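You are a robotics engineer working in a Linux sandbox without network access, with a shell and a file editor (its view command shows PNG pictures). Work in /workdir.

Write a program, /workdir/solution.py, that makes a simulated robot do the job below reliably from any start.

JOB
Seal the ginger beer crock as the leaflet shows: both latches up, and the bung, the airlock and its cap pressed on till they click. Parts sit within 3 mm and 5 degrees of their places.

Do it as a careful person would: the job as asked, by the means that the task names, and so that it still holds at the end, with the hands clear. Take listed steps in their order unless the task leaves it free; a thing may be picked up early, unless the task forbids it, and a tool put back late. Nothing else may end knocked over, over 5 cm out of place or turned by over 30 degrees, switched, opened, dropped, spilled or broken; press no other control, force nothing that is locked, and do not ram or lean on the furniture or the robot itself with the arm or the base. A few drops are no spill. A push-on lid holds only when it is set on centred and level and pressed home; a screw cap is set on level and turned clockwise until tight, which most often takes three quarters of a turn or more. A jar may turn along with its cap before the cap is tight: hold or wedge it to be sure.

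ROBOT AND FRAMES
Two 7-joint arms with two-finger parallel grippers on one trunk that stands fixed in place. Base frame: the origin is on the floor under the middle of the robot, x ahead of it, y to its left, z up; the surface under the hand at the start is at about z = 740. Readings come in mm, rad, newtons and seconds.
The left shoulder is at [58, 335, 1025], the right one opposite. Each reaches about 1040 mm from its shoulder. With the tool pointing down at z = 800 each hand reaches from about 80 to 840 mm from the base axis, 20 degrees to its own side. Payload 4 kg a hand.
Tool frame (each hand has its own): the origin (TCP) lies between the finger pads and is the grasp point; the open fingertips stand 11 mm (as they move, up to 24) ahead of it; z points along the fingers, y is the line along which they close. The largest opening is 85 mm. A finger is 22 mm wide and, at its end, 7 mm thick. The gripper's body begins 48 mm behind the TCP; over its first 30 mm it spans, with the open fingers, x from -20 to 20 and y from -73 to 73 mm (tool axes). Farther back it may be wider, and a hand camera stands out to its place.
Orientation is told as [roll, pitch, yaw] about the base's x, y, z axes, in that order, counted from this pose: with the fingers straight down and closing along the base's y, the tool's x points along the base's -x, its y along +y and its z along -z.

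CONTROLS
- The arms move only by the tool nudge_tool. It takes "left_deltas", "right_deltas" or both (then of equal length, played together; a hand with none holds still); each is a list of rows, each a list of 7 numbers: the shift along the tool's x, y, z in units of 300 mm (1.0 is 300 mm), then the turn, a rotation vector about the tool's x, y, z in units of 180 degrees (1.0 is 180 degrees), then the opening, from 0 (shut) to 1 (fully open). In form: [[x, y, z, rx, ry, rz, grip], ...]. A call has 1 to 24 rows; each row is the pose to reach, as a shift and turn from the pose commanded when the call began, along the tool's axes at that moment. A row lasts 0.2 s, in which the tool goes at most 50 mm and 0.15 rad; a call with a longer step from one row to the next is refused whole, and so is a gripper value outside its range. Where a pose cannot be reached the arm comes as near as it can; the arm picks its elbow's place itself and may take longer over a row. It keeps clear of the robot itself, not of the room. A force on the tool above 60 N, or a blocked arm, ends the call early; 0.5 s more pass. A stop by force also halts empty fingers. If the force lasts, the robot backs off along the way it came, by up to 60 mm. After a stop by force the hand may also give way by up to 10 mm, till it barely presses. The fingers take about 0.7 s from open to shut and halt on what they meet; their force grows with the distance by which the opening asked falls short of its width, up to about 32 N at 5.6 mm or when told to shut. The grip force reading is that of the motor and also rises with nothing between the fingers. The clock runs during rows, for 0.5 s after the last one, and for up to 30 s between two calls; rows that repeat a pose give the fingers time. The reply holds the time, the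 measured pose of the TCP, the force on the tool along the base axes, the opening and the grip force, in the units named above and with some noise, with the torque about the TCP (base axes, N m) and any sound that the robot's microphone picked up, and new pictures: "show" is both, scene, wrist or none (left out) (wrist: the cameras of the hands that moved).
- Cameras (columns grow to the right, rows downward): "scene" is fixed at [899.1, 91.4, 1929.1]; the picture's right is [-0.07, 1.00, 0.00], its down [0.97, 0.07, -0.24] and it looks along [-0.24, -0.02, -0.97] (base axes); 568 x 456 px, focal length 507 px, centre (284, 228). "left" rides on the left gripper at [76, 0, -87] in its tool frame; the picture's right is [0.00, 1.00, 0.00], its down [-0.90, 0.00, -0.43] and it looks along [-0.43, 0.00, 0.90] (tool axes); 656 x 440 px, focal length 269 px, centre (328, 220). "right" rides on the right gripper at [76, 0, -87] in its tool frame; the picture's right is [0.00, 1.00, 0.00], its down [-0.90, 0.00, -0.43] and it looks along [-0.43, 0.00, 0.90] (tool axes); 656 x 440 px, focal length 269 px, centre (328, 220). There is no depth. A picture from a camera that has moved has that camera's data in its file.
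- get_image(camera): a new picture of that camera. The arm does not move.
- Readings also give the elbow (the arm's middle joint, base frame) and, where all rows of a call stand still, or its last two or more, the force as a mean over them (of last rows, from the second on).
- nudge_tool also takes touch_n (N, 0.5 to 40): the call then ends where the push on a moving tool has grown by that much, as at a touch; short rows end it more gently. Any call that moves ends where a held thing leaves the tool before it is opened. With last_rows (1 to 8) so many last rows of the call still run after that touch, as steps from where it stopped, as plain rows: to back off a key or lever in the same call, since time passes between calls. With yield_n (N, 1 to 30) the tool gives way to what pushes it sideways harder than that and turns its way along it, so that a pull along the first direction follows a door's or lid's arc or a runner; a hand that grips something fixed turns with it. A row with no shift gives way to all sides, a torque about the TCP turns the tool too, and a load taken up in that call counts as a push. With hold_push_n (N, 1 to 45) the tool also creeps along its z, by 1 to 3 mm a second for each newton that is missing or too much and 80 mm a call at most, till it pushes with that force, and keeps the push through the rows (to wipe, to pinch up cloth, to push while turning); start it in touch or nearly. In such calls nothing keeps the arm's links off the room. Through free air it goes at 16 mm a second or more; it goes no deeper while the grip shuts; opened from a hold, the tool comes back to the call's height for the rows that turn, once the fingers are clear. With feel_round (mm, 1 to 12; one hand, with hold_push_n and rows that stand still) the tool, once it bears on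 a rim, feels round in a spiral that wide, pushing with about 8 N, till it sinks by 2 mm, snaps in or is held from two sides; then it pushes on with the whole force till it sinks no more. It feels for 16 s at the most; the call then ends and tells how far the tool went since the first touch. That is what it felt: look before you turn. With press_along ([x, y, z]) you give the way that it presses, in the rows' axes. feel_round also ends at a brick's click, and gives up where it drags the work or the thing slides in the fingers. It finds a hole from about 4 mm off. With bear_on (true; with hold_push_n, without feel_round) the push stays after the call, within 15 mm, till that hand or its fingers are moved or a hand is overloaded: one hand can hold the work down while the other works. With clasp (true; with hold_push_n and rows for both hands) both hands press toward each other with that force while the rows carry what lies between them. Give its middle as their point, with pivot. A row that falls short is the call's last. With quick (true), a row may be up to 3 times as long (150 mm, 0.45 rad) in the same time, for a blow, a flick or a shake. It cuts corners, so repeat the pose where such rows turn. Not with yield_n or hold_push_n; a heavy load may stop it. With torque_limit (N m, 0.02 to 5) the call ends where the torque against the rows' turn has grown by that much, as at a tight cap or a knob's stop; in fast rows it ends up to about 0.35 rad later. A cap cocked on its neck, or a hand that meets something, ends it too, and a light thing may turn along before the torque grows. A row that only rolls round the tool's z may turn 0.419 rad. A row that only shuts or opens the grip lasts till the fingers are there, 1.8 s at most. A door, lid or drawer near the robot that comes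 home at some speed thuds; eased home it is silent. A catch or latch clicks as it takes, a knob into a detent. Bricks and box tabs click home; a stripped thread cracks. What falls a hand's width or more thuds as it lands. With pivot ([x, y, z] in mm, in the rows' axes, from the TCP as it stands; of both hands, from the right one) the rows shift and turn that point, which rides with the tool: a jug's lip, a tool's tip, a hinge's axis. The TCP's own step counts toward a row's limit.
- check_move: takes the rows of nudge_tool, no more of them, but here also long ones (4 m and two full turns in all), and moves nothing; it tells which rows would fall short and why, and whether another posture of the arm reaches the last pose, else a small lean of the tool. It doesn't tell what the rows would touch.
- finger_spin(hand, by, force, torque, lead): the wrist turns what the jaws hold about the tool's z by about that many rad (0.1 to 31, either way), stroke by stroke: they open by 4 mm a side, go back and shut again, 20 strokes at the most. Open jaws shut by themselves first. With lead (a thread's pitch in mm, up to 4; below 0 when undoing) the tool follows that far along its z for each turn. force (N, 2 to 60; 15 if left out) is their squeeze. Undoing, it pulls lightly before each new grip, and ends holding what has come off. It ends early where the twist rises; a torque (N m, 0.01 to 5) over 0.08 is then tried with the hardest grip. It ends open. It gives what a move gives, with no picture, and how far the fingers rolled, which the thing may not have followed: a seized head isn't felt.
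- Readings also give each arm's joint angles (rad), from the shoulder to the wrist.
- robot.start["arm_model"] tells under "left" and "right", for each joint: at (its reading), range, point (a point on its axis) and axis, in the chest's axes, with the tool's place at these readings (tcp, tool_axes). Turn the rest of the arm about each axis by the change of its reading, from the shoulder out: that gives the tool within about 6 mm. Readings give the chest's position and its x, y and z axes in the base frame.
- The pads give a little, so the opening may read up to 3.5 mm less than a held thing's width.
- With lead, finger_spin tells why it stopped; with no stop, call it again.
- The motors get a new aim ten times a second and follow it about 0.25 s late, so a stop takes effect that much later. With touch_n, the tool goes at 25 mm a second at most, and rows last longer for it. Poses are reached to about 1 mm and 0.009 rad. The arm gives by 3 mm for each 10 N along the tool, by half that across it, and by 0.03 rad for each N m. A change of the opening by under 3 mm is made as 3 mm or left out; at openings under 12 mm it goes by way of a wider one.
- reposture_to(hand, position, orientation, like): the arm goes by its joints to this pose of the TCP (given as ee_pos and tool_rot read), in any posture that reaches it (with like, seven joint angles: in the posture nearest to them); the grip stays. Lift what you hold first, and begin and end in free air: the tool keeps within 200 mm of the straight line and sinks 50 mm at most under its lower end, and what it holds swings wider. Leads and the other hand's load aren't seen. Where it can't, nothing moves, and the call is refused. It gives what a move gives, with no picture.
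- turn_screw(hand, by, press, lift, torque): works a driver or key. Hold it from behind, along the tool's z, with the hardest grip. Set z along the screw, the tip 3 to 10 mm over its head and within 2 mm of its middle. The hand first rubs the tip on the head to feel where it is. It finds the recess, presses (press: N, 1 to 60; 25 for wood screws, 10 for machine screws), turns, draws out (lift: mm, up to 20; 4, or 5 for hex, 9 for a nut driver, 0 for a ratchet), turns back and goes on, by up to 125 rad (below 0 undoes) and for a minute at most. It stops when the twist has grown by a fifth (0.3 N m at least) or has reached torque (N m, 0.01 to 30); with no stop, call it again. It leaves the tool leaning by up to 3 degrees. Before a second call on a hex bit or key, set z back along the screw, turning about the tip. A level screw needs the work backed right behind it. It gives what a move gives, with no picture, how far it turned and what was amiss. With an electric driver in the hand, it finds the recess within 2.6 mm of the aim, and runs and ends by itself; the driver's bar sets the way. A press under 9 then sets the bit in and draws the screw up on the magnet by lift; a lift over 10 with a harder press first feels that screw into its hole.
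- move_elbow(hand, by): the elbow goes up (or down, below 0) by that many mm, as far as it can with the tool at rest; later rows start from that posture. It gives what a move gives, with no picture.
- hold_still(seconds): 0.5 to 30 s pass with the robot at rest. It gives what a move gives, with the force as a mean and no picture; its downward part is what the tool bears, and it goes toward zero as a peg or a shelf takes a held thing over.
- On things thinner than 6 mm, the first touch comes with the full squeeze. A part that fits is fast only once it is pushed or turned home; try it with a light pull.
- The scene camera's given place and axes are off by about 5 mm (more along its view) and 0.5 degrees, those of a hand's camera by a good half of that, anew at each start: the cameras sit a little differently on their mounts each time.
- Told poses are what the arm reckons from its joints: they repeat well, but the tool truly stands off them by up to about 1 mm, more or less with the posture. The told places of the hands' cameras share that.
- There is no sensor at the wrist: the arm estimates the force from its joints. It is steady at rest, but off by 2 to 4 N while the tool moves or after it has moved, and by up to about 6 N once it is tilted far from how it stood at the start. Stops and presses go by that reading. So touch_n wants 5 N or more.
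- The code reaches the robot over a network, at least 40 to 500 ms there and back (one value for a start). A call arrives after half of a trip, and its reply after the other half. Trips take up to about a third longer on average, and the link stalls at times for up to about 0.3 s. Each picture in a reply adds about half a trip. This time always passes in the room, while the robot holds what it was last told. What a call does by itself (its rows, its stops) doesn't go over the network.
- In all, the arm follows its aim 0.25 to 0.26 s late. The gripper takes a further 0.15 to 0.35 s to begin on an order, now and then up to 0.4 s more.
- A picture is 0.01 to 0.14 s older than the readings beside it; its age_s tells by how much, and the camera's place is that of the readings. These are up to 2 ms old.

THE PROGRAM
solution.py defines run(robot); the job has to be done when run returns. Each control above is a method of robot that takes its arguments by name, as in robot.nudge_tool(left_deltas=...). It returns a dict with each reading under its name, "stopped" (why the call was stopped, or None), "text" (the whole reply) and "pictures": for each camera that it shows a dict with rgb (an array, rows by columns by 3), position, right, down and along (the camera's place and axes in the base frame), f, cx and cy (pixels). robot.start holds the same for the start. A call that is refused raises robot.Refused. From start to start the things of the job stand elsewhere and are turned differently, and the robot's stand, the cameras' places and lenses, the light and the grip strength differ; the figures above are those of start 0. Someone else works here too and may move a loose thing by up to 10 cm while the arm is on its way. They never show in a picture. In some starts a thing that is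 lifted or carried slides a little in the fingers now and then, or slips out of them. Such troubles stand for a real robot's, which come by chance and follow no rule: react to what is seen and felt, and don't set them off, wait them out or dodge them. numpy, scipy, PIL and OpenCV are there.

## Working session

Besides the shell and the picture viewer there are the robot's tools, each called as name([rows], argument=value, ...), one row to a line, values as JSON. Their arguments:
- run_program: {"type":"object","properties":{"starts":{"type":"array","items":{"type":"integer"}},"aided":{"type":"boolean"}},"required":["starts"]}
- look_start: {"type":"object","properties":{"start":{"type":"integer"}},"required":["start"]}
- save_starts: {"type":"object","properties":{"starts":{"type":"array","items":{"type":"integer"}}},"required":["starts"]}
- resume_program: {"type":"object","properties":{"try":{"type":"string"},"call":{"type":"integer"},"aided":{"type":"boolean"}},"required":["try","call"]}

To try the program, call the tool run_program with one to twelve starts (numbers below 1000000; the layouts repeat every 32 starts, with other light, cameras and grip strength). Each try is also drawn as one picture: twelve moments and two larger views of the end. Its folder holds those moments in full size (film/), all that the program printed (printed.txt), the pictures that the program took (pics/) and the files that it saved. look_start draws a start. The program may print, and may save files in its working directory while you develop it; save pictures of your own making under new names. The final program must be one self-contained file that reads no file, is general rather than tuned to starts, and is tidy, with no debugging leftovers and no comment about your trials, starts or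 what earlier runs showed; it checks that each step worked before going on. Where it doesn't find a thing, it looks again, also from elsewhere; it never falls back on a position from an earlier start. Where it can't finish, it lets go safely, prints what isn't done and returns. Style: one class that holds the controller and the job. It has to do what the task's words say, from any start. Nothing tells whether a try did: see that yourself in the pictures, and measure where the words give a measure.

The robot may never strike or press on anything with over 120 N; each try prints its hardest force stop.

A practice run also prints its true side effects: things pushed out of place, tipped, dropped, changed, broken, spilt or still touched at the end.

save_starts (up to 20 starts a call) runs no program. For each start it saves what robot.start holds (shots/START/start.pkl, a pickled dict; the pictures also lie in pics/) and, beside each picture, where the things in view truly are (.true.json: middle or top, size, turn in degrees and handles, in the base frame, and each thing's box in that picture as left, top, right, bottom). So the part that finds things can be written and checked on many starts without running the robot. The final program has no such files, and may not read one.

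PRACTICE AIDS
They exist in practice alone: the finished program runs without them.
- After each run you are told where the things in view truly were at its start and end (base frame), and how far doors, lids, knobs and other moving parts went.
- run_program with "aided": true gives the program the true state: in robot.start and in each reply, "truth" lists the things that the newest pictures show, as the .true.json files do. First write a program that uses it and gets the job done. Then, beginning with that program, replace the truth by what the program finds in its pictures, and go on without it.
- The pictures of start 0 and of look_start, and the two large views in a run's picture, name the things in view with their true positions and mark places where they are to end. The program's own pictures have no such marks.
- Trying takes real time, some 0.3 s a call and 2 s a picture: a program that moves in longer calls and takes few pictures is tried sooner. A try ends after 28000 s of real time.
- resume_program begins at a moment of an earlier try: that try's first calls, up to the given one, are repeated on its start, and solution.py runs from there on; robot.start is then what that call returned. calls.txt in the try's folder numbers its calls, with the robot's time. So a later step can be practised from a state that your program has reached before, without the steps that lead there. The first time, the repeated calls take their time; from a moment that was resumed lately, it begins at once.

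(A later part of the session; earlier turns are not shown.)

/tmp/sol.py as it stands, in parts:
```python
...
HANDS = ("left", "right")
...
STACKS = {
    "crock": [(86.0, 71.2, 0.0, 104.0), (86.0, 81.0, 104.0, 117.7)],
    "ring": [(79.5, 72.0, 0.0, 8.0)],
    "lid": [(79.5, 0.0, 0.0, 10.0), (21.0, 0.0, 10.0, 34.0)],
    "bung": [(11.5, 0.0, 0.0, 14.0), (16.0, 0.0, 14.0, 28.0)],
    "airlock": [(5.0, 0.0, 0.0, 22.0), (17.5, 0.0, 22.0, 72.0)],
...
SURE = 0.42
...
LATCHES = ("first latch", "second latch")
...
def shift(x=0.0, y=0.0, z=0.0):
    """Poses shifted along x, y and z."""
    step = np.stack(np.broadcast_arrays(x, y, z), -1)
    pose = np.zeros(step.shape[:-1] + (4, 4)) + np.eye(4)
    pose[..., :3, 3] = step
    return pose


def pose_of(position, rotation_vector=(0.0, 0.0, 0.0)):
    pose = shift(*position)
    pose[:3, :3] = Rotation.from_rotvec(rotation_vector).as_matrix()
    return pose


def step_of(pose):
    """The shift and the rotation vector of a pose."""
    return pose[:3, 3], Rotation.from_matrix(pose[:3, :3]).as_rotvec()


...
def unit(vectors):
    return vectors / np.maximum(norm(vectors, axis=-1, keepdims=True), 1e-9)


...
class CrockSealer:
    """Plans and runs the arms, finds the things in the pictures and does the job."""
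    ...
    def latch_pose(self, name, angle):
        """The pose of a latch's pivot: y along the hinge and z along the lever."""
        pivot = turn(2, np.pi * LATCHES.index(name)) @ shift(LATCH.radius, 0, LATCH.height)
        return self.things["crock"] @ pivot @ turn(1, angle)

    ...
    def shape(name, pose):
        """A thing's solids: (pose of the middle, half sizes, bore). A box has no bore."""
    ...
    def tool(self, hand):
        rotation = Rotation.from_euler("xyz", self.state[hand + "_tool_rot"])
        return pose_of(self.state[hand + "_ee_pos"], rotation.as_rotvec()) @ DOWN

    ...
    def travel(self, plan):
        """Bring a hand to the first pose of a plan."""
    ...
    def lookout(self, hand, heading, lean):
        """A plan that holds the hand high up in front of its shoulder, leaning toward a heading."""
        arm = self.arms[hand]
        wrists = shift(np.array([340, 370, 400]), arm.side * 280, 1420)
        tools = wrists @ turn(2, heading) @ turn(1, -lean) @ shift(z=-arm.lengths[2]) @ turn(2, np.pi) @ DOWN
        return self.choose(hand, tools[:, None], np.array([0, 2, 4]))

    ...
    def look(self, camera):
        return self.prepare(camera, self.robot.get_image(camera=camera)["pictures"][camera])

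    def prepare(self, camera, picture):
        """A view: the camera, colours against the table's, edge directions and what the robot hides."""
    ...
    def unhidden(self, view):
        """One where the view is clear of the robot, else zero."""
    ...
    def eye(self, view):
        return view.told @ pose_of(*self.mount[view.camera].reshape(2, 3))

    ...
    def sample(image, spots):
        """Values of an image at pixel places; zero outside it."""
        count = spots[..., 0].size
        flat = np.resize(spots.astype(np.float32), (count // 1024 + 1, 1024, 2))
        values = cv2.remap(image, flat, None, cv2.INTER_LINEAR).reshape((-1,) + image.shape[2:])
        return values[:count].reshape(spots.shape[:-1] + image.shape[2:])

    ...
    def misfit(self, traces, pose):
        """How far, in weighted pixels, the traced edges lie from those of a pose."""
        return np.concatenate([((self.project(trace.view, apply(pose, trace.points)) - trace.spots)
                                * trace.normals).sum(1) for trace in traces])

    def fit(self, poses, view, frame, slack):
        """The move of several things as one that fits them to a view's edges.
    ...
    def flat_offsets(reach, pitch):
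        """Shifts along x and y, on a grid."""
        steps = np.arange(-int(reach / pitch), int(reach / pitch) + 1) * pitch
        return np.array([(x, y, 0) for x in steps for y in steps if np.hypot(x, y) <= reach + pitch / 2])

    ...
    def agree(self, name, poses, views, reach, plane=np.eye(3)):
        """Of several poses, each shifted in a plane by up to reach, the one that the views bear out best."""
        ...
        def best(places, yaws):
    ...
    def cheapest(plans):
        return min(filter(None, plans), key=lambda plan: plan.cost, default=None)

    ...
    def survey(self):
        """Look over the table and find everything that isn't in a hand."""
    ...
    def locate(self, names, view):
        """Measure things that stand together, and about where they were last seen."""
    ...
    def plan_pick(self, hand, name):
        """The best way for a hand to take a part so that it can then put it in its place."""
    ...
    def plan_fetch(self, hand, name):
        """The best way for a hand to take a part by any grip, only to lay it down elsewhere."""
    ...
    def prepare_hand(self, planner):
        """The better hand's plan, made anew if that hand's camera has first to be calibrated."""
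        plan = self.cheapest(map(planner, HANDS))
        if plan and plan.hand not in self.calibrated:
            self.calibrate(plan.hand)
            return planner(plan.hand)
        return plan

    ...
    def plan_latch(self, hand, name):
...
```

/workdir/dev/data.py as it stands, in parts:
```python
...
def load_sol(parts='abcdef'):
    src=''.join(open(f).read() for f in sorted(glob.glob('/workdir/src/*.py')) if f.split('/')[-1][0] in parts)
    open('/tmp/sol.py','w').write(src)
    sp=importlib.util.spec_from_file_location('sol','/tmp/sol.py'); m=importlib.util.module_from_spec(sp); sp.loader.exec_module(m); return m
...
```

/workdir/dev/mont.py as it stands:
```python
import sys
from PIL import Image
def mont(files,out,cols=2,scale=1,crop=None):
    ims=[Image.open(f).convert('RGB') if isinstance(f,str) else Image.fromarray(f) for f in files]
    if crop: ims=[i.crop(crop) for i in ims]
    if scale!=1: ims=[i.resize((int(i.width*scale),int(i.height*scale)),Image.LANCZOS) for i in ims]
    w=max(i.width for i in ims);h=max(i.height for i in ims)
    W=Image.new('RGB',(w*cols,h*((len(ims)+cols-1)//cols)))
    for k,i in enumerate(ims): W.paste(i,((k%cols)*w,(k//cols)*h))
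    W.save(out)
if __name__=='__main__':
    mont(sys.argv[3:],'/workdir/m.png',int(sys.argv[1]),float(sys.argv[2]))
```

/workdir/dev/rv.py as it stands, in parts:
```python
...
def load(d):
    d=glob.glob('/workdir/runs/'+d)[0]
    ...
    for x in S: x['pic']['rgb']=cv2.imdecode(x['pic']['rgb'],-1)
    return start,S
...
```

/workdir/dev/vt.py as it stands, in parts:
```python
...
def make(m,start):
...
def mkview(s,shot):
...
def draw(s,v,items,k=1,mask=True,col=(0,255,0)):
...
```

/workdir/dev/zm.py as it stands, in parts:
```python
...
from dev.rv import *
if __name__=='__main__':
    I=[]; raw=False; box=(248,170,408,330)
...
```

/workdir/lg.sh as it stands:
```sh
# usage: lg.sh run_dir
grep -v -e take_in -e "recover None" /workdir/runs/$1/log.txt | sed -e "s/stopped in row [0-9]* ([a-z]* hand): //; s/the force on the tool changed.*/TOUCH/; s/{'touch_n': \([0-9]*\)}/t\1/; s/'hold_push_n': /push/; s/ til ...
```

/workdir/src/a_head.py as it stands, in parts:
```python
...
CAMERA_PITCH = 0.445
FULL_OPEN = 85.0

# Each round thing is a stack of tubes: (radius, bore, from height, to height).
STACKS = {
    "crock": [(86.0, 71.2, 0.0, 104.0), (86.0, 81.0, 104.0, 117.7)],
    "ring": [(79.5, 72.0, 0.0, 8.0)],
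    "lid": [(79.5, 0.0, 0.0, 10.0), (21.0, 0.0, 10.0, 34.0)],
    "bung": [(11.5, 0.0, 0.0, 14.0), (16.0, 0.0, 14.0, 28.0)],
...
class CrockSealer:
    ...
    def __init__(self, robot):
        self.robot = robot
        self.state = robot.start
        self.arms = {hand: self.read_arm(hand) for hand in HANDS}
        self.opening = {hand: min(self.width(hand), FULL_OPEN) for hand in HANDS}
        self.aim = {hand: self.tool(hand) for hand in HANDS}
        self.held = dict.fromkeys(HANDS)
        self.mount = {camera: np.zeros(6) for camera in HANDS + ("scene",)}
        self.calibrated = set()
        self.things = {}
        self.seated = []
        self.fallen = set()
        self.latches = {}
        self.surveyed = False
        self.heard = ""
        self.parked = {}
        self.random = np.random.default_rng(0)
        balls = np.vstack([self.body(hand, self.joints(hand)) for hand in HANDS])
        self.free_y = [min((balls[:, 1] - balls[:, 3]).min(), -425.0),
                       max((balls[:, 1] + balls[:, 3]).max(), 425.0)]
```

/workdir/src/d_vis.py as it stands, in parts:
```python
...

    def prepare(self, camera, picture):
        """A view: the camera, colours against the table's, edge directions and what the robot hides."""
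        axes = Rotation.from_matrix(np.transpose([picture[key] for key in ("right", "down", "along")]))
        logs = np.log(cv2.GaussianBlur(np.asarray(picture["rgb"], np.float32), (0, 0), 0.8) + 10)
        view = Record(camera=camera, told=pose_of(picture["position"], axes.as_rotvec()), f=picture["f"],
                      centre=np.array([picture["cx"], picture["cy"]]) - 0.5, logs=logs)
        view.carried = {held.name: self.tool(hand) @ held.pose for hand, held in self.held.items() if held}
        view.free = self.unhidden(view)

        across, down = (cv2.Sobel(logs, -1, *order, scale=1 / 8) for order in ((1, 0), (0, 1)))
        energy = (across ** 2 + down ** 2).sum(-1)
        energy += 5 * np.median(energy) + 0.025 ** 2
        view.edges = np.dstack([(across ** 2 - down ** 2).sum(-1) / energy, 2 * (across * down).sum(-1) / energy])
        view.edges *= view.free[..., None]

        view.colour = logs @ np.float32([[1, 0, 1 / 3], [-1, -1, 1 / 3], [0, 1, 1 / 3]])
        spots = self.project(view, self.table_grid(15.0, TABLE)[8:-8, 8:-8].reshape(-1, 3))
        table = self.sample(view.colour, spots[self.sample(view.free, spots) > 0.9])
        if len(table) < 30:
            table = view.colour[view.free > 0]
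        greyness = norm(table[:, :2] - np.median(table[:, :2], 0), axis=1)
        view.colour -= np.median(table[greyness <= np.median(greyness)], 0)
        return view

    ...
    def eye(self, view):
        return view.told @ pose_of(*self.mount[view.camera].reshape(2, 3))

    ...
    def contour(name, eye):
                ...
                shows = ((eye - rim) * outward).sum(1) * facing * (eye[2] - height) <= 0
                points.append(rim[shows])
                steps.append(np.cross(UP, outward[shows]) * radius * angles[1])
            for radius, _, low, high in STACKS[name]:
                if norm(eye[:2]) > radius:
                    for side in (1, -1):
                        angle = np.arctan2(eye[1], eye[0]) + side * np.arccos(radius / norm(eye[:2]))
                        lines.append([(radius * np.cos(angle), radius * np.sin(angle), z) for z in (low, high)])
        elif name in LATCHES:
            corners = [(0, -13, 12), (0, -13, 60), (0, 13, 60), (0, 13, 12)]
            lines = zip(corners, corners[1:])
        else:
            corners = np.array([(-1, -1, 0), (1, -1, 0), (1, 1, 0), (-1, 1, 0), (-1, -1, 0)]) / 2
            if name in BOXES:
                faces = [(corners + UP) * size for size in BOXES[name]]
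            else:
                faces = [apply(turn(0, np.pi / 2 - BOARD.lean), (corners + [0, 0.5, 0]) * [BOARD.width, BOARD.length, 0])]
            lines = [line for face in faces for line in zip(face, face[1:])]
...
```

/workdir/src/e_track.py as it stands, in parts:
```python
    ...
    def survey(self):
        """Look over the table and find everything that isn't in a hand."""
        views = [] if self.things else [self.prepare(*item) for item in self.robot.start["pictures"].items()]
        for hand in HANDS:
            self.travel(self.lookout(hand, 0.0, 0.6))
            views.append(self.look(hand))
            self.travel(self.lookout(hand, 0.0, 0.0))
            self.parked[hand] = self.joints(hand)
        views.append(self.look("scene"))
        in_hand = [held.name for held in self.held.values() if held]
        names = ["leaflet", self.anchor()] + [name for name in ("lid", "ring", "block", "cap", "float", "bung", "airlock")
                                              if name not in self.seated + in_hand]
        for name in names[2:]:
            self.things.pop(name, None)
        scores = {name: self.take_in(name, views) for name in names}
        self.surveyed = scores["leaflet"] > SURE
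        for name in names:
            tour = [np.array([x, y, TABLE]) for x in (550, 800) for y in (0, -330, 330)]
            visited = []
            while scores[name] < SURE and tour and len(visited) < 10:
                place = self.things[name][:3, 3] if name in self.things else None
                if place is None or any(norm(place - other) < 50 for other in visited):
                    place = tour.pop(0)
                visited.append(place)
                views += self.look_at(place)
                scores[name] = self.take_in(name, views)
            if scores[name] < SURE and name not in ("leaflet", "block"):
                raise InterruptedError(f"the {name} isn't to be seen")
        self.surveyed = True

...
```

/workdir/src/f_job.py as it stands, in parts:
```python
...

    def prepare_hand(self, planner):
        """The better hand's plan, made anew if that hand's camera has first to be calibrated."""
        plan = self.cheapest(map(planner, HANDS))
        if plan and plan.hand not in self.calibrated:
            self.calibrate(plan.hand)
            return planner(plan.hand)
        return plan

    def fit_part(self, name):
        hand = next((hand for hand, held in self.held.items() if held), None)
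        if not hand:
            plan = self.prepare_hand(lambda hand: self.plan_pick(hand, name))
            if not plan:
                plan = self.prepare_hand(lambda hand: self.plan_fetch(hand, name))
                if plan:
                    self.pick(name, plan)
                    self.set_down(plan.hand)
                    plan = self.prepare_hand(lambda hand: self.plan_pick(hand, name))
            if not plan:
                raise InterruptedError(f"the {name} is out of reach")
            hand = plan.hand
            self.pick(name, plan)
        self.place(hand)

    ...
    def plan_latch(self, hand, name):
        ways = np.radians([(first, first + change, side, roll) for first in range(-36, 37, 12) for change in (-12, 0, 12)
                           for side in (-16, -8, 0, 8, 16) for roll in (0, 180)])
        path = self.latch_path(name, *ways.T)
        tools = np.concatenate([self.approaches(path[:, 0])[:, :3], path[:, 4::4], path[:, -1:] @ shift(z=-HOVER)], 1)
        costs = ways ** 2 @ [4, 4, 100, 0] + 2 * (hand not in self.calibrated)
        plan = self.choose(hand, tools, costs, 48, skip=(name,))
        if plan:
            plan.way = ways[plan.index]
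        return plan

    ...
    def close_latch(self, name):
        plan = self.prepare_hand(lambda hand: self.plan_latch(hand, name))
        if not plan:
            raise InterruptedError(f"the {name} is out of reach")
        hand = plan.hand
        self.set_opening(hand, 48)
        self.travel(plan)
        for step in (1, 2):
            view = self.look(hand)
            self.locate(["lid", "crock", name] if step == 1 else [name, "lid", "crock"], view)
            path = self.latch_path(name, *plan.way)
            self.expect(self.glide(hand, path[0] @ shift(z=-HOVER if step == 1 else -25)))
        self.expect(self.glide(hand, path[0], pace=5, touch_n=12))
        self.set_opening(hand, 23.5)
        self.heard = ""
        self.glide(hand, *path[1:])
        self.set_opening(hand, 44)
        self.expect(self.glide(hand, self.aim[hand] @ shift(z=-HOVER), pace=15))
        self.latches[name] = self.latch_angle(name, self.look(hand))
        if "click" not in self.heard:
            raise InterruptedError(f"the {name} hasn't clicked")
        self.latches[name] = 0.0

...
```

View /workdir/m.png

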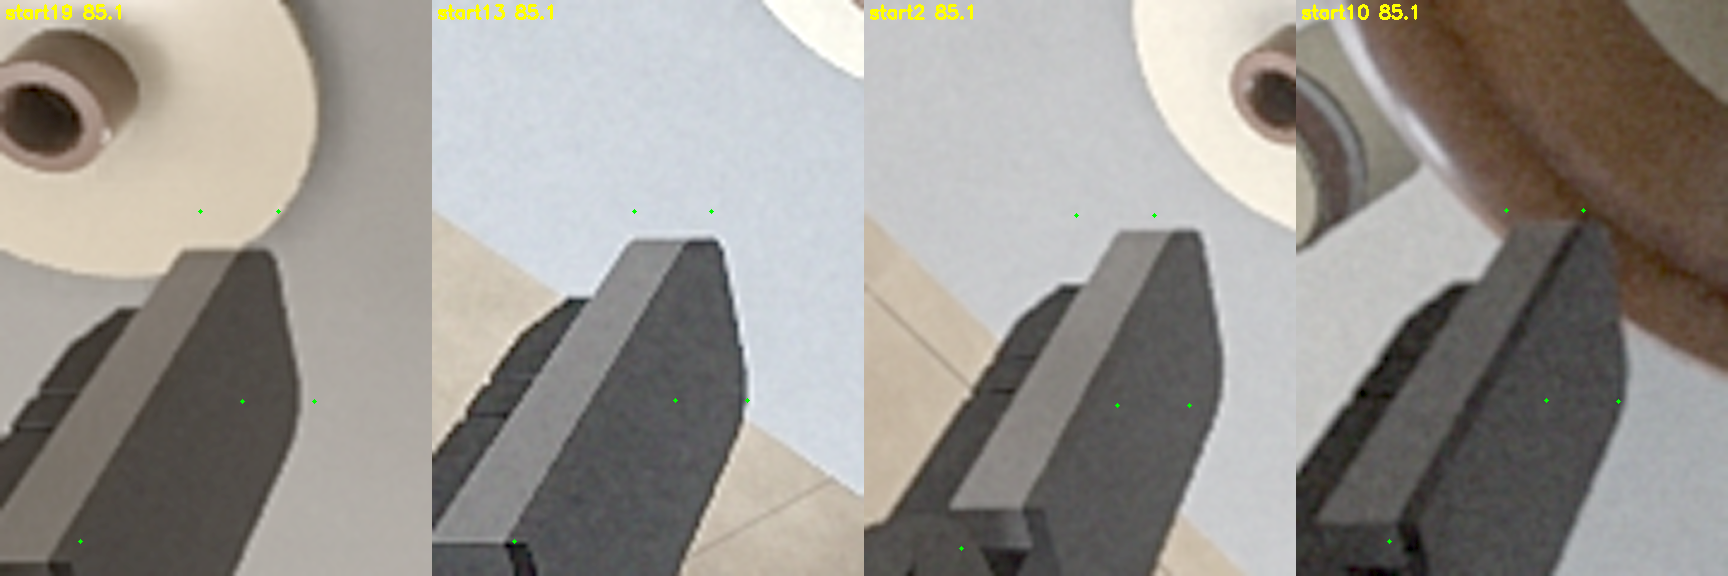

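```bash
cd /workdir && cat dev/data.py | head -50; ls runs | tr '\n' ' ' | cut -c1-600
```

```text
import pickle,glob,numpy as np,sys
sys.path.insert(0,'/workdir/dev'); sys.path.insert(0,'/workdir')
from mont import mont
import importlib.util
def load_sol(parts='abcdef'):
    src=''.join(open(f).read() for f in sorted(glob.glob('/workdir/src/*.py')) if f.split('/')[-1][0] in parts)
    open('/tmp/sol.py','w').write(src)
    sp=importlib.util.spec_from_file_location('sol','/tmp/sol.py'); m=importlib.util.module_from_spec(sp); sp.loader.exec_module(m); return m
NAMES={'stoneware crock':'crock','sealing ring':'ring','crock lid':'lid','rubber bung':'bung','airlock':'airlock','airlock float':'float','airlock cap':'cap','wooden parts block':'block','leaflet':'leaflet','wooden cross rest':'rest'}
def survey(st):
    d=glob.glob(f'/workdir/runs/01[234]_start{st}')[0]
    S=pickle.load(open(d+'/shots.pkl','rb')); start=pickle.load(open(d+'/start.pkl','rb'))
    return start,S
def poses(m,T):
    P={}
    for n,k in NAMES.items():
        t=T.get(n)
        if not t: continue
        c=np.array(t['centre'],float); y=np.radians(t['yaw']); z=t['foot_top_z'][0]
        if k=='leaflet': P[k]=m.shift(c[0],c[1],740)@m.turn(2,y)@m.shift(y=-96)
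        elif k=='block': P[k]=m.shift(c[0],c[1],z)@m.turn(2,y+np.pi/2)
        elif k=='airlock' and t['tilt']>45: P[k]=m.shift(c[0],c[1],757.5)@m.turn(2,y)@m.turn(1,np.pi/2)@m.shift(z=-36)
        else: P[k]=m.shift(c[0],c[1],z)@m.turn(2,y)
    if 'block' not in P and 'float' in P: P['block']=P['float']@m.turn(2,np.pi/2)@m.shift(25,0,-29)
    if 'rest' not in P and 'ring' in P: P['rest']=P['ring']@m.shift(z=-12)
    return P
003_start6 004_start6 005_start20 006_start19 007_start19 008_start19 009_start19 010_start19 011_start19 012_start32 012_start33 012_start34 012_start35 012_start36 012_start37 012_start38 012_start39 012_start40 012_start41 012_start42 012_start43 013_start44 013_start45 013_start46 013_start47 013_start48 013_start49 013_start50 013_start51 013_start52 013_start53 013_start54 013_start55 014_start56 014_start57 014_start58 014_start59 014_start60 014_start61 014_start62 014_start63 015_start10 015_start19 015_start2 015_start6 016_start19 017_start10 017_start19 017_start2 017_start6 018_st
```

```bash
cd /workdir && cat > t14.py <<'E'
from dev.rv import *
from scipy.optimize import least_squares
D=[]
for st in range(32,64):
    start,S=survey(st)
    for h in m.HANDS:
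        sh=[x for x in S if x['cam']==h and x['rep'][h+'_gripper_width']>84]
        s=make(m,start); v=mkview(s,sh[0])
        logs=np.mean([np.log(cv2.GaussianBlur(np.asarray(x['pic']['rgb'],np.float32),(0,0),.8)+10) for x in sh],0)
        D.append(m.Record(st=st,h=h,logs=logs,cam=np.linalg.inv(s.tool(h))@v.told,f=v.f,c=v.centre,n=len(sh)))
pickle.dump(D,open('/tmp/fing.pkl','wb'))
print([d.n for d in D][:10]); print(D[0].cam, np.std([d.cam for d in D],0), np.std([d.f for d in D]))
E
python3 t14.py; cat > t15.py <<'E'
from dev.rv import *
from scipy.optimize import least_squares
D=pickle.load(open('/tmp/fing.pkl','rb'))
def segs(g):
    x,yi,yo,zt,ze,xt,zf,xf=g
    L=[[(x,yo,ze+2),(x,yo,zt-3)],[(x,yi,ze+2),(x,yi,zt-3)],[(x,yi+1.5,zt),(x,yo-1.5,zt)],[(x,yi+1.5,ze),(x,yo-1.5,ze)],[(7,yi,zf),(-6,yi,zf)],[(xf,yi,zt-6),(xf,yi,ze+6)]]
    L=np.array(L,float); return np.concatenate([L,L*[1,-1,1]])
N=[12,12,4,4,6,10]*2
def pts(g): 
    L=segs(g); return np.vstack([np.linspace(a,b,n) for (a,b),n in zip(L,N)]),np.vstack([np.tile((b-a)/n,(n,1)) for (a,b),n in zip(L,N)])
def proj(d,mt,P):
    T=np.linalg.inv(d.cam@m.pose_of(mt[:3],mt[3:])); l=P@T[:3,:3].T+T[:3,3]; return d.c+d.f*l[...,:2]/l[...,2:]
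def trace(d,mt,g,reach):
    P,St=pts(g); u=proj(d,mt,P); n=m.unit(proj(d,mt,P+St)-u)@[[0,-1],[1,0]]
    span=np.arange(-reach-.5,reach+.51,.25); sp=u[:,None]+span[:,None]*n[:,None]; pr=m.CrockSealer.sample(d.logs,sp)
    sl=np.linalg.norm(pr[:,4:]-pr[:,:-4],axis=-1); pk=np.zeros(sl.shape,bool); pk[:,1:-1]=(sl[:,1:-1]>=sl[:,:-2])&(sl[:,1:-1]>=sl[:,2:])
    b=(pk*np.sqrt(sl)*np.exp(-(span[2:-2]/reach)**2)).argmax(1); r=np.arange(len(b)); sh=sl[r,b]*pk[r,b]
    return sp[r,b+2],n*(sh**2/(sh**2+.05**2))[:,None],sh
sl=np.array([2.5,2.5,5,.005,.005,.005])
def coarse(d,g):
    gx,gy=(cv2.Sobel(d.logs,-1,*o,scale=1/8) for o in((1,0),(0,1))); en=(gx**2+gy**2).sum(-1)+.03**2
    E=np.dstack([(gx**2-gy**2).sum(-1)/en,2*(gx*gy).sum(-1)/en]); P,St=pts(g); best=(-9,0)
    for z in np.arange(-14,15,1.5):
        mt=np.array([0,0,z,0,0,0.]); u=proj(d,mt,P); n=m.unit(proj(d,mt,P+St)-u)@[[0,-1],[1,0]]; w=np.stack([n[:,0]**2-n[:,1]**2,2*n[:,0]*n[:,1]],1)
        O=m.CrockSealer.flat_offsets(8,.6)
        U=np.array([proj(d,mt,P-o@d.cam[:3,:3].T) for o in O]) if 0 else proj(d,mt,P-(O@d.cam[:3,:3].T)[:,None])
        sc=np.einsum('opc,pc->o',m.CrockSealer.sample(E,U),w)/len(P); k=sc.argmax()
        if sc[k]>best[0]: best=(sc[k],np.array([*O[k,:2],z,0,0,0]))
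    return best
g=np.array([11,42.5,49.5,8,-27,9,10,-11.])
C=[coarse(d,g) for d in D]; M=np.array([c[1] for c in C]); print('score',np.percentile([c[0] for c in C],[0,10,50]),M.mean(0),M.std(0))
fr=[0,2,3,4,6,7]
for it,reach in enumerate((4,3,2,2,1.5,1.5)):
    T=[trace(d,mt,g,reach) for d,mt in zip(D,M)]
    def res(v):
        G=g.copy(); G[fr]=v[:len(fr)]; P=pts(G)[0]; V=v[len(fr):].reshape(-1,6)
        return np.concatenate([np.append(((proj(d,x*sl,P)-t[0])*t[1]).sum(1),x*.5) for d,t,x in zip(D,T,V)]+[(v[:1]-11)*5])
    from scipy.sparse import lil_matrix
    n=sum(N)+6; J=lil_matrix((n*len(D)+1,len(fr)+6*len(D))); J[:,:len(fr)]=1
    for i in range(len(D)): J[i*n:(i+1)*n,len(fr)+6*i:len(fr)+6*i+6]=1
    r=least_squares(res,np.append(g[fr],(M/sl).ravel()),jac_sparsity=J,loss='soft_l1',f_scale=.5,max_nfev=25,x_scale='jac'); g[fr]=r.x[:len(fr)]; M=r.x[len(fr):].reshape(-1,6)*sl
    print(g,np.sqrt(np.mean(r.fun**2)))
print(M.mean(0),M[:,:3].std(0),np.degrees(M[:,3:].std(0)))
R=r.fun[:-1].reshape(len(D),-1)[:,:-6]; k=np.cumsum([0]+N); print('rms',[round(float(np.sqrt((R[:,a:b]**2).mean())),2) for a,b in zip(k,k[1:])]); print('sharp',[round(float(np.median([t[2][a:b] for t in T])),2) for a,b in zip(k,k[1:])])
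print(np.sort(np.sqrt((R**2).mean(1)))[-5:])
E
OMP_NUM_THREADS=1 python3 t15.py
```

```text
[3, 3, 3, 3, 3, 3, 3, 3, 3, 3]
[[ -0.    -0.9   -0.43  77.93]
 [  1.    -0.     0.    -0.34]
 [ -0.    -0.43   0.9  -87.26]
 [  0.     0.     0.     1.  ]] [[0.   0.   0.   0.92]
 [0.   0.   0.   0.76]
 [0.   0.   0.   0.41]
 [0.   0.   0.   0.  ]] 5.684341886080802e-14
score [0.65 0.71 0.77] [ 0.41  0.33 -0.64  0.    0.    0.  ] [1.76 2.14 3.86 0.   0.   0.  ]
[ 11.08  42.5   48.03   6.16 -26.99   9.    11.44 -12.03] 0.6983283434694251
[ 11.14  42.5   47.75   6.65 -26.66   9.    12.11 -12.28] 0.30804295849061314
[ 11.12  42.5   47.75   6.59 -26.7    9.    12.06 -12.31] 0.29360659154916197
[ 11.13  42.5   47.75   6.63 -26.69   9.    12.07 -12.3 ] 0.2972297013338671
[ 11.13  42.5   47.75   6.63 -26.69   9.    12.07 -12.3 ] 0.2913148099782425
[ 11.13  42.5   47.75   6.62 -26.7    9.    12.08 -12.3 ] 0.29101168891977863
[0.39 1.13 2.13 0.   0.   0.  ] [1.42 2.07 3.69] [0.19 0.2  0.2 ]
rms [0.25, 0.27, 0.38, 0.16, 0.4, 0.27, 0.24, 0.27, 0.31, 0.17, 0.4, 0.27]
sharp [0.62, 0.58, 0.1, 0.37, 0.49, 0.54, 0.57, 0.57, 0.1, 0.61, 0.5, 0.61]
[0.35 0.35 0.35 0.37 0.39]
```

```bash
cd /workdir && sed -i 's/\[(7,yi,zf),(-6,yi,zf)\],\[(xf,yi,zt-6),(xf,yi,ze+6)\]/[(7,42.5,zf),(-6,42.5,zf)],[(xf,42.5,zt-6),(xf,42.5,ze+6)]/; s/g=np.array(\[11,42.5,49.5,8,-27,9,10,-11.\])/g=np.array([11,43.3,48.6,6,-27,9,10.83,-11.])/; s/fr=\[0,2,3,4,6,7\]/fr=[0,1,2,3,4]/' t15.py && OMP_NUM_THREADS=1 python3 t15.py | tail -6
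```

```text
[ 11.    43.47  48.84   7.48 -26.65   9.    10.83 -11.  ] 0.26877026218640376
[ 11.    43.48  48.85   7.5  -26.64   9.    10.83 -11.  ] 0.2708155955198865
[0.44 0.52 0.4  0.   0.   0.  ] [1.53 2.14 3.76] [0.18 0.18 0.21]
rms [0.25, 0.28, 0.36, 0.16, 0.31, 0.25, 0.23, 0.27, 0.32, 0.15, 0.26, 0.28]
sharp [0.62, 0.58, 0.1, 0.38, 0.5, 0.54, 0.57, 0.57, 0.1, 0.61, 0.54, 0.6]
[0.36 0.36 0.37 0.37 0.38]
```

```bash
cd /workdir && cp -r src src_bak1 && python3 - <<'E'
from dev.ed import *
rep('''FULL_OPEN = 85.0
''','''FULL_OPEN = 85.0

# The straight edges of a fully open finger that its hand's camera sees, in the tool frame.
FINGER_EDGES = np.array([[(11, 48.85, -24), (11, 48.85, 4)], [(11, 43.5, -24), (11, 43.5, 4)],
                         [(11, 44.5, -26.6), (11, 48, -26.6)], [(7, 42.5, 10.8), (-6, 42.5, 10.8)],
                         [(-11, 42.5, 1), (-11, 42.5, -21)]])
''')
rep('''        self.mount = {camera: np.zeros(6) for camera in HANDS + ("scene",)}
        self.calibrated = set()
''','''        self.mount = {}
''')
rep('''return view.told @ pose_of(*self.mount[view.camera].reshape(2, 3))''','''return view.told @ self.mount.get(view.camera, np.eye(4))''')
rep('''    def prepare(self, camera, picture):''','''    def prepare(self, camera, picture, masked=True):''')
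rep('''        view.free = self.unhidden(view)
''','''        view.free = self.unhidden(view) if masked else np.ones(logs.shape[:2], np.float32)
''')
rep('''Record(camera=camera, told=pose_of(picture["position"], axes.as_rotvec()), f=picture["f"],
                      centre=np.array([picture["cx"], picture["cy"]]) - 0.5, logs=logs)''','''Record(camera=camera, picture=picture, logs=logs, told=pose_of(picture["position"], axes.as_rotvec()),
                      f=picture["f"], centre=np.array([picture["cx"], picture["cy"]]) - 0.5)''')
rep('''        elif name in LATCHES:
            corners = [(0''','''        elif name == "fingers":
            lines = np.vstack([FINGER_EDGES, FINGER_EDGES * [1, -1, 1]])
        elif name in LATCHES:
            corners = [(0''')
fn('calibrate','''
    def calibrate(self, hand, views):
        """Find how a hand's camera really sits, from where its open fingers show in the views, the last one new."""
        blend = np.mean([view.picture["rgb"] for view in views if view.camera == hand], 0)
        view = self.prepare(hand, dict(views[-1].picture, rgb=blend), masked=False)
        axes = view.told[:3, :3]
        depths = shift(*np.outer(axes[:, 2], np.arange(-16, 17, 1.5))) @ self.tool(hand)
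        found = self.agree("fingers", depths, [view], 8, axes)
        if found.score < SURE:
            raise InterruptedError(f"the {hand} camera doesn't show its fingers")
        seen = self.fit({"fingers": found.pose}, view, self.tool(hand), [5, 5, 5, 0.004, 0.004, 0.004]) @ found.pose
        self.mount[hand] = inv(view.told) @ self.tool(hand) @ inv(seen) @ view.told
''')
rep('''            views.append(self.look(hand))
            self.travel(self.lookout(hand, 0.0, 0.0))
''','''            views.append(self.look(hand))
            if hand not in self.mount:
                self.calibrate(hand, views)
            self.travel(self.lookout(hand, 0.0, 0.0))
''')
fn('prepare_hand','')
rep('''self.prepare_hand(lambda hand: self.plan_pick(hand, name))''','''self.cheapest(self.plan_pick(hand, name) for hand in HANDS)''',0)
rep('''self.prepare_hand(lambda hand: self.plan_fetch(hand, name))''','''self.cheapest(self.plan_fetch(hand, name) for hand in HANDS)''')
rep('''self.prepare_hand(lambda hand: self.plan_latch(hand, name))''','''self.cheapest(self.plan_latch(hand, name) for hand in HANDS)''')
rep(''' + 2 * (hand not in self.calibrated)''','')
E
cat > dev/rv.py <<'E'
from dev.vt import *
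import copy
m=load_sol()
def load(d):
    d=glob.glob('/workdir/runs/'+d)[0]
    S=pickle.load(open(d+'/shots.pkl','rb')); start=pickle.load(open(d+'/start.pkl','rb'))
    for x in S: x['pic']['rgb']=cv2.imdecode(x['pic']['rgb'],-1)
    if 'calibrated' in S[0]['snap']:
        s=make(m,start); V=[]
        for x in S[:5]:
            V.append(mkview(s,x))
            if len(V)>3: s.calibrate(x['cam'],V)
        for x in S: x['old']=x['snap']['mount']; x['snap']['mount']=s.mount
    return start,S
def at(start,S,i):
    s=make(m,start); vars(s).update(copy.deepcopy(S[i]['snap'])); return s,mkview(s,S[i])
def items(s,v): return list({k:p for k,p in s.things.items() if k!='rest'}.items())+list(v.carried.items())+[(n,s.latch_pose(n,a)) for n,a in s.latches.items()]
def label(im,t): cv2.putText(im,str(t),(5,18),0,.6,(255,255,0),2); return im
def mid(n,p): return (p@[0,0,m.STACKS[n][-1][3]/2,1])[:3]
if __name__=='__main__':
    I=[]; k=1; raw=False
    for a in sys.argv[1:]:
        if '_' in a: start,S=load(a); continue
        if a=='raw': raw=not raw; continue
        s,v=at(start,S,int(a)); I.append(label(draw(s,v,[] if raw else items(s,v),mask=False),a))
    mont(I,'m.png',3 if len(I)>4 else 2,.9 if len(I)>4 else 1.2)
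E
cat > t16.py <<'E'
from dev.rv import *
import re,ast
A={}
for st in (19,6,10,2,7,9,13,14):
    start,S=load(f'018_start{st}')
    s,_=at(start,S,len(S)-1)
    print(st,*[(h[0],m.step_of(s.mount[h])[0],S[-1]['old'][h][:3]) for h in m.HANDS])
    for l in open(f'runs/018_start{st}/log.txt'):
        k=re.search(r'#(\d+) locate (\[.*?\]) (\S+) .* err (\S+) (\S+)',l)
        if not k: continue
        i=int(k[1]); names=ast.literal_eval(k[2]); s,v=at(start,S,i)
        try: s.locate(names,v)
        except InterruptedError as e: print(st,i,e); continue
        n=names[0] if names[0] in m.STACKS else 'lid'
        A.setdefault(n,[]).append([*(mid(n,s.things[n])-S[i]['T'][n]['centre'])[:2],float(k[4]),float(k[5])])
for n,a in A.items():
    a=np.array(a); e=np.hypot(a[:,::2],a[:,1::2]); print(n,len(a),'rms new/old',np.sqrt((e**2).mean(0)),'max',e.max(0),'mean',a.mean(0))
E
OMP_NUM_THREADS=1 python3 t16.py
```

```text
19 ('l', array([-4.33,  4.06,  1.32]), array([-3.55,  2.14, -0.05])) ('r', array([ 0.84, -1.06,  0.89]), array([ 1.16, -1.37, -0.1 ]))
6 ('l', array([-2.48,  2.63,  2.32]), array([-2.27,  1.61,  0.54])) ('r', array([-0.2 , -5.54, -4.96]), array([-1.36, -5.29, -6.95]))
6 45 the airlock isn't where it was
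6 46 the airlock isn't where it was
6 50 the airlock isn't where it was
6 54 the airlock isn't where it was
6 58 the airlock isn't where it was
10 ('l', array([ 2.85,  1.32, -4.16]), array([ 2.85,  0.95, -5.37])) ('r', array([-1.39,  2.06, -0.02]), array([-1.77,  0.57, -1.53]))
2 ('l', array([-0.29,  2.76,  6.85]), array([-0.92,  3.27,  5.96])) ('r', array([-2.81,  0.13, -8.07]), array([-1.95, -0.83, -9.13]))
7 ('l', array([-2.6 , -0.2 ,  0.98]), array([0., 0., 0.])) ('r', array([4.33, 4.29, 3.03]), array([4.03, 3.08, 2.63]))
9 ('l', array([1.03, 0.78, 2.13]), array([ 0.6 ,  1.45, -0.66])) ('r', array([-2.25, -1.38, -2.37]), array([-2.41, -2.61, -4.32]))
13 ('l', array([-0.13, -0.29,  1.54]), array([-1.39, -2.31,  0.27])) ('r', array([-1.11, -0.16, -0.29]), array([ 4.27,  0.76, -2.45]))
13 44 the second latch isn't where it was
13 58 the lid isn't where it was
14 ('l', array([-2.51,  3.92, -3.74]), array([0., 0., 0.])) ('r', array([-0.04, -2.7 ,  4.37]), array([ 0.37, -2.42,  3.55]))
ring 18 rms new/old [3.07 1.88] max [9.63 4.18] mean [-1.46 -0.91 -0.14 -0.94]
crock 24 rms new/old [2.12 1.65] max [4.01 2.84] mean [-0.46 -0.41  0.59 -0.25]
lid 88 rms new/old [2.63 2.43] max [9.76 7.86] mean [ 0.19 -0.2   0.69 -0.01]
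bung 16 rms new/old [1.53 1.59] max [2.99 3.32] mean [-0.54  0.05  0.09 -0.04]
airlock 17 rms new/old [2.18 1.75] max [4.73 2.6 ] mean [ 0.24 -0.71  0.39 -0.48]
float 12 rms new/old [1.24 1.62] max [2.07 2.81] mean [-0.79 -0.26 -0.07 -0.53]
```

```bash
cd /workdir && cat > t17.py <<'E'
# bundle with truth: what is the true mount given fingers + all located things?
from dev.rv import *
import re,ast
from scipy.optimize import least_squares
for st in (19,6,10,2,7,9,13,14):
    start,S=load(f'018_start{st}')
    TR={h:[] for h in m.HANDS}
    for l in open(f'runs/018_start{st}/log.txt'):
        k=re.search(r'#(\d+) locate (\[.*?\]) (\S+) .* err (\S+) (\S+)',l)
        if not k: continue
        i=int(k[1]); names=ast.literal_eval(k[2]); s,v=at(start,S,i); n=names[0] if names[0] in m.STACKS else 'lid'
        if n=='airlock' or v.camera=='scene': continue
        try: s.locate([n],v)
        except InterruptedError as e: continue
        t=S[i]['T'][n]; P=m.shift(*t['centre'][:2],t['foot_top_z'][0])
        TR[v.camera].append((s.trace(n,s.things[n],v,2),m.shift(*t['centre'][:2],s.things[n][2,3])@np.block([[s.things[n][:3,:3],np.zeros((3,1))],[np.zeros((1,3)),np.ones((1,1))]]),i,n,(mid(n,s.things[n])-t['centre'])[:2]))
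    for h in m.HANDS:
        if len(TR[h])<3: continue
        s,_=at(start,S,5); V=[mkview(s,x) for x in S[:5] if x['cam']==h]
        v=s.prepare(h,dict(V[-1].picture,rgb=np.mean([x.picture['rgb'] for x in V],0)),masked=False); tool=s.tool(h); ft=s.trace('fingers',tool,v,2); M0=s.mount[h].copy()
        def res(x):
            s.mount[h]=M0@m.pose_of(x[:3],x[3:6]/200)
            return np.concatenate([3*s.misfit([ft],tool)]+[s.misfit([t[0]],t[1])*.3 for t in TR[h]])
        r=least_squares(res,np.zeros(6),loss='soft_l1'); res(r.x); p,a=m.step_of(s.mount[h])
        print(st,h[0],p,np.degrees(a),'| finger-only',np.degrees(m.step_of(M0)[1]),'old',np.degrees(S[-1]['old'][h][3:]))
        if st in(13,10): print('   ',' '.join(f'{t[2]}{t[3][0]}({t[4][0]:.1f},{t[4][1]:.1f})' for t in TR[h]))
E
OMP_NUM_THREADS=1 python3 t17.py
```

```text
19 l [-4.33  4.38  1.29] [ 0.16 -0.05 -0.02] | finger-only [-0.05 -0.07 -0.06] old [-0.2  -0.07 -0.02]
19 r [-0.2  -0.79  0.8 ] [ 0.16  0.43 -0.24] | finger-only [-0.01  0.01 -0.02] old [ 0.02  0.14 -0.04]
6 l [-3.78  2.91  2.24] [0.14 0.69 0.06] | finger-only [-0.04  0.08  0.18] old [-0.17  0.51 -0.1 ]
6 r [-1.76 -5.4  -4.98] [ 0.07  0.35 -0.48] | finger-only [ 0.   -0.24 -0.15] old [ 0.03 -0.16 -0.33]
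10 l [ 3.25  1.08 -4.09] [-0.13 -0.04  0.22] | finger-only [0.02 0.13 0.15] old [-0.07  0.17  0.19]
    25l(-0.4,-0.7) 26l(-0.6,-0.8) 29c(-1.0,-0.4)
10 r [-1.24  2.2  -0.08] [ 0.07 -0.12 -0.07] | finger-only [-0.01  0.01  0.04] old [-0.01  0.01  0.11]
    12r(-0.6,-1.8) 13r(-0.9,-1.2) 16c(0.4,-2.6) 17c(0.6,-2.3) 32l(1.5,-0.9) 35l(0.0,-0.0) 36l(-0.0,0.2) 38b(-0.1,0.8) 39b(-0.1,0.7) 42l(0.2,-0.6) 43l(0.2,-0.4) 49l(0.8,-0.6) 50l(0.4,-0.2) 52f(0.1,-0.0) 53f(0.3,-0.2) 56l(-0.4,-0.4) 57l(-0.1,-0.4)
2 l [0.2  3.16 6.69] [ 0.27 -0.28 -0.08] | finger-only [-0.01 -0.07 -0.18] old [ 0.17 -0.21  0.02]
2 r [-4.18  1.28 -8.34] [ 0.58  0.62 -0.19] | finger-only [-0.06  0.14  0.16] old [-0.1   0.1   0.22]
7 r [4.41 4.13 3.07] [-0.07 -0.15 -0.26] | finger-only [ 0.01 -0.02 -0.08] old [-0.09 -0.04 -0.02]
9 l [2.63 1.43 1.81] [ 0.43 -0.77  0.25] | finger-only [0.05 0.01 0.11] old [ 0.24 -0.13  0.29]
9 r [-3.19 -0.18 -2.65] [ 0.74  0.3  -0.23] | finger-only [ 0.01 -0.07 -0.03] old [-0.08  0.13 -0.34]
13 l [-0.04  1.14  1.16] [0.93 0.08 0.42] | finger-only [0.01 0.03 0.23] old [-0.02  0.08  0.47]
    33l(-0.3,2.3) 34l(-0.4,2.4) 37c(-0.1,4.0) 40l(2.8,6.0) 41l(1.0,3.6)
13 r [-1.51  0.79 -0.77] [ 0.54  0.18 -0.12] | finger-only [-0.01  0.11  0.15] old [ 0.36 -0.86  1.09]
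    13r(-2.6,-1.7) 14r(-2.6,-1.7) 20r(-2.5,-9.3) 21r(-0.5,0.4) 24c(-0.2,-0.8) 25c(-0.4,-0.6) 43l(-1.6,-2.9) 44l(-1.5,-2.8) 46b(-1.0,-1.8) 47b(-0.7,-1.8) 50l(-0.9,-1.8) 51l(-1.0,-2.0) 60f(-1.0,-0.6) 61f(-1.1,-0.8) 64l(-0.7,-0.9) 65l(-0.7,-0.9)
14 r [ 0.35 -2.26  4.2 ] [0.33 0.03 0.28] | finger-only [0.02 0.2  0.19] old [0.13 0.   0.11]
```

```bash
cd /workdir && cat > t18.py <<'E'
from dev.rv import *
import re,ast
from scipy.optimize import least_squares
A={}
for st in (19,6,10,2,7,9,13,14):
    start,S=load(f'018_start{st}'); L=open(f'runs/018_start{st}/log.txt').read()
    MT={'finger':dict(S[0]['snap']['mount']),'joint':{},'old':{h:m.pose_of(*S[-1]['old'][h].reshape(2,3)) for h in m.HANDS}}
    for k in re.finditer(r'\[(\d+) t\d+\] calibrate (\w+)',L):
        h=k[2]; I=[i for i,x in enumerate(S) if x['n']<=int(k[1])][-6:]
        s,_=at(start,S,I[-1]+1); V=[mkview(s,S[i]) for i in I]; pose=s.things['crock']; tool=s.tool(h)
        v=s.prepare(h,dict(V[-1].picture,rgb=np.mean([x.picture['rgb'] for x in V],0)),masked=False); M0=s.mount[h].copy()
        ft=s.trace('fingers',tool,v,2)
        tr=[]
        for x in V:
            f=s.agree('crock',[pose],[x],8); seen=s.fit({'crock':f.pose},x,f.pose,(4,4,4,0,0,0))@f.pose; tr.append(s.trace('crock',seen,x,2))
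        sl=np.array([2,2,2,.006,.006,.006,20,20,.6])
        def res(x):
            y=x*sl; s.mount[h]=M0@m.pose_of(y[:3],y[3:6])
            return np.concatenate([.5*x,2*s.misfit([ft],tool),s.misfit(tr,m.shift(*y[6:])@pose)])
        r=least_squares(res,np.zeros(9),loss='soft_l1',f_scale=.5); res(r.x); MT['joint'][h]=s.mount[h].copy()
        print(st,h[0],m.step_of(s.mount[h])[0],np.degrees(m.step_of(s.mount[h])[1]),f'{np.sqrt(np.mean(r.fun**2)):.2f}')
    for k in re.finditer(r'#(\d+) locate (\[.*?\]) (\S+) .* err (\S+) (\S+)',L):
        i=int(k[1]); names=ast.literal_eval(k[2]); n=names[0] if names[0] in m.STACKS else 'lid'; row=[]
        if st==13 and i in(20,21) or n=='airlock': continue
        for mt in MT.values():
            s,v=at(start,S,i); s.mount=mt
            try: s.locate(names,v)
            except InterruptedError as e: print(st,i,e); break
            row+=list((mid(n,s.things[n])-S[i]['T'][n]['centre'])[:2])
        else: A.setdefault(n+('L' if 'latch' in k[2] else ''),[]).append(row)
for n,a in A.items():
    a=np.array(a); e=np.hypot(a[:,::2],a[:,1::2]); print(n,len(a),'rms finger/joint/old',np.sqrt((e**2).mean(0)),'max',e.max(0))
E
OMP_NUM_THREADS=1 python3 t18.py
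```

```text
19 r [ 0.67 -0.87  0.82] [ 0.19  0.24 -0.12] 0.40
19 l [-3.59  3.1  -0.62] [-0.07 -0.07 -0.02] 0.67
6 r [ 0.34 -5.11 -5.35] [ 0.18 -0.51 -0.1 ] 0.53
6 l [-4.2   2.66  2.44] [ 0.15  0.89 -0.05] 0.61
10 r [-1.11  3.22  0.23] [ 0.56 -0.08  0.06] 0.68
10 l [ 2.38  1.02 -4.93] [-0.03  0.26  0.17] 0.57
2 r [-3.38  0.43 -7.03] [0.25 0.39 0.17] 0.59
2 l [0.41 2.63 7.35] [ 0.18 -0.46  0.01] 0.43
7 r [5.26 5.17 3.14] [ 0.3  -0.3   0.16] 0.62
9 r [-3.25 -2.36 -2.39] [ 0.1   0.29 -0.33] 0.59
9 l [2.52 1.48 2.3 ] [ 0.45 -0.51  0.37] 0.65
13 r [-0.97 -0.24 -0.84] [0.15 0.34 0.04] 0.51
13 l [1.36 0.23 0.75] [ 0.45 -0.45  0.54] 0.79
13 44 the second latch isn't where it was
13 58 the lid isn't where it was
14 r [ 0.16 -2.15  3.72] [0.19 0.05 0.14] 0.46
ring 16 rms finger/joint/old [2.18 1.51 1.77] max [3.89 2.51 4.14]
crock 24 rms finger/joint/old [2.12 1.75 1.64] max [4.01 2.93 2.83]
lid 57 rms finger/joint/old [2.35 2.23 2.08] max [9.76 7.58 6.24]
lidL 31 rms finger/joint/old [3.08 3.11 2.97] max [7.72 8.51 7.83]
bung 16 rms finger/joint/old [1.53 1.43 1.6 ] max [2.99 2.97 3.38]
float 12 rms finger/joint/old [1.24 1.14 1.62] max [2.07 1.75 2.84]
```

```bash
cd /workdir && for s in 19 6 10 2 7 9 13 14; do sh lg.sh 018_start$s | grep locate | awk -v s=$s '{for(i=1;i<=NF;i++) if($i=="err"){e=sqrt($(i+1)^2+$(i+2)^2); if(e>3.5) print s,$0}}' | cut -c1-140; done; sh lg.sh 018_start13 | grep -e '#58' -e '#44'; sh lg.sh 018_start6 | grep -e "airlock"|head -8; grep "take_in airlock" runs/018_start6/log.txt;  python3 -m dev.rv 018_start13 40 44 58 018_start6 45 018_start2 53 018_start19 58
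```

```text
10 [101 t192] #36 locate ['second latch', 'lid', 'crock'] 0.63 518.4 -15.6 825.0 err 7.6 -2.0 0.0
2 [101 t162] #36 locate ['second latch', 'lid', 'crock'] 0.61 528.4 5.1 825.0 err 5.2 3.6 0.0
2 [175 t272] #56 locate ['lid', 'bung'] 0.52 604.7 54.6 852.0 err 4.7 2.6 0.0
13 [29 t71] #14 locate ['ring'] 0.82 766.2 -350.1 752.0 err -0.8 -4.1 0.0
13 [113 t208] #41 locate ['first latch', 'lid', 'crock'] 0.73 575.8 126.5 825.0 err 2.7 -2.9 0.0
13 [124 t234] #43 locate ['lid', 'crock', 'second latch'] 0.78 575.3 35.5 852.0 err 4.3 -1.5 0.0
13 [176 t316] #57 locate ['lid', 'bung'] 0.69 573.9 39.3 852.0 err 2.9 2.3 0.0
13 [179 t318] #58 locate ['lid', 'bung'] 0.50 574.4 39.3 852.0 err 3.4 2.3 0.0
14 [75 t120] #27 locate ['first latch', 'lid', 'crock'] 0.68 672.2 -30.8 825.0 err -5.1 0.3 0.0
14 [85 t135] #29 locate ['lid', 'crock', 'second latch'] 0.82 652.4 -121.4 852.0 err -2.6 -2.4 -0.0
14 [87 t137] #30 locate ['second latch', 'lid', 'crock'] 0.63 636.2 -209.3 825.0 err 3.4 -2.6 -0.0
14 [136 t206] #43 locate ['lid', 'bung'] 0.53 657.8 -121.5 852.0 err 2.8 -3.5 -0.0
14 [139 t208] #44 locate ['lid', 'bung'] 0.60 658.5 -123.1 852.0 err 3.5 -5.1 -0.0
[126 t236] #44 locate ['second latch', 'lid', 'crock'] 0.55 566.5 -56.1 825.0 err -0.1 -2.7 0.0
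[179 t318] #58 hold airlock 0.42 d 0.0 0.0 0.0 w 34.6 err 1.4 0.3 -0.7 tilt 0.1/0 true 9.7 0.4 13.5
[179 t318] #58 locate ['lid', 'bung'] 0.50 574.4 39.3 852.0 err 3.4 2.3 0.0
[135 t204] ===== airlock cpu 22
[135 t204] pick airlock right cost 5.0 lean 58 open 57
[139 t210] #45 locate ['airlock'] 0.34 559.6 -168.5 757.5 err -1.0 1.3 0.5 tilt 90.0/90
[141 t211] #46 locate ['airlock'] 0.25 559.6 -168.5 757.5 err -1.0 1.3 0.5 tilt 90.0/90
[150 t226] pick airlock right cost 5.5 lean 58 open 57
[153 t237] #50 locate ['airlock'] 0.32 556.8 -170.5 757.5 err -2.1 0.8 0.5 tilt 90.0/90
[162 t252] pick airlock right cost 5.5 lean 58 open 57
[165 t262] #54 locate ['airlock'] 0.32 556.9 -170.5 757.5 err -2.1 0.7 0.5 tilt 90.0/90
[9 t24] take_in airlock 0.55 558 -168 758 err -2.5 2.1 0.5 tilt 90.0/90
[150 t226] take_in airlock 0.52 557 -170 758 err -2.1 0.8 0.5 tilt 90.0/90
[162 t252] take_in airlock 0.53 557 -171 758 err -2.1 0.7 0.5 tilt 90.0/90
[174 t277] take_in airlock 0.52 557 -171 758 err -2.0 0.7 0.5 tilt 90.0/90
```

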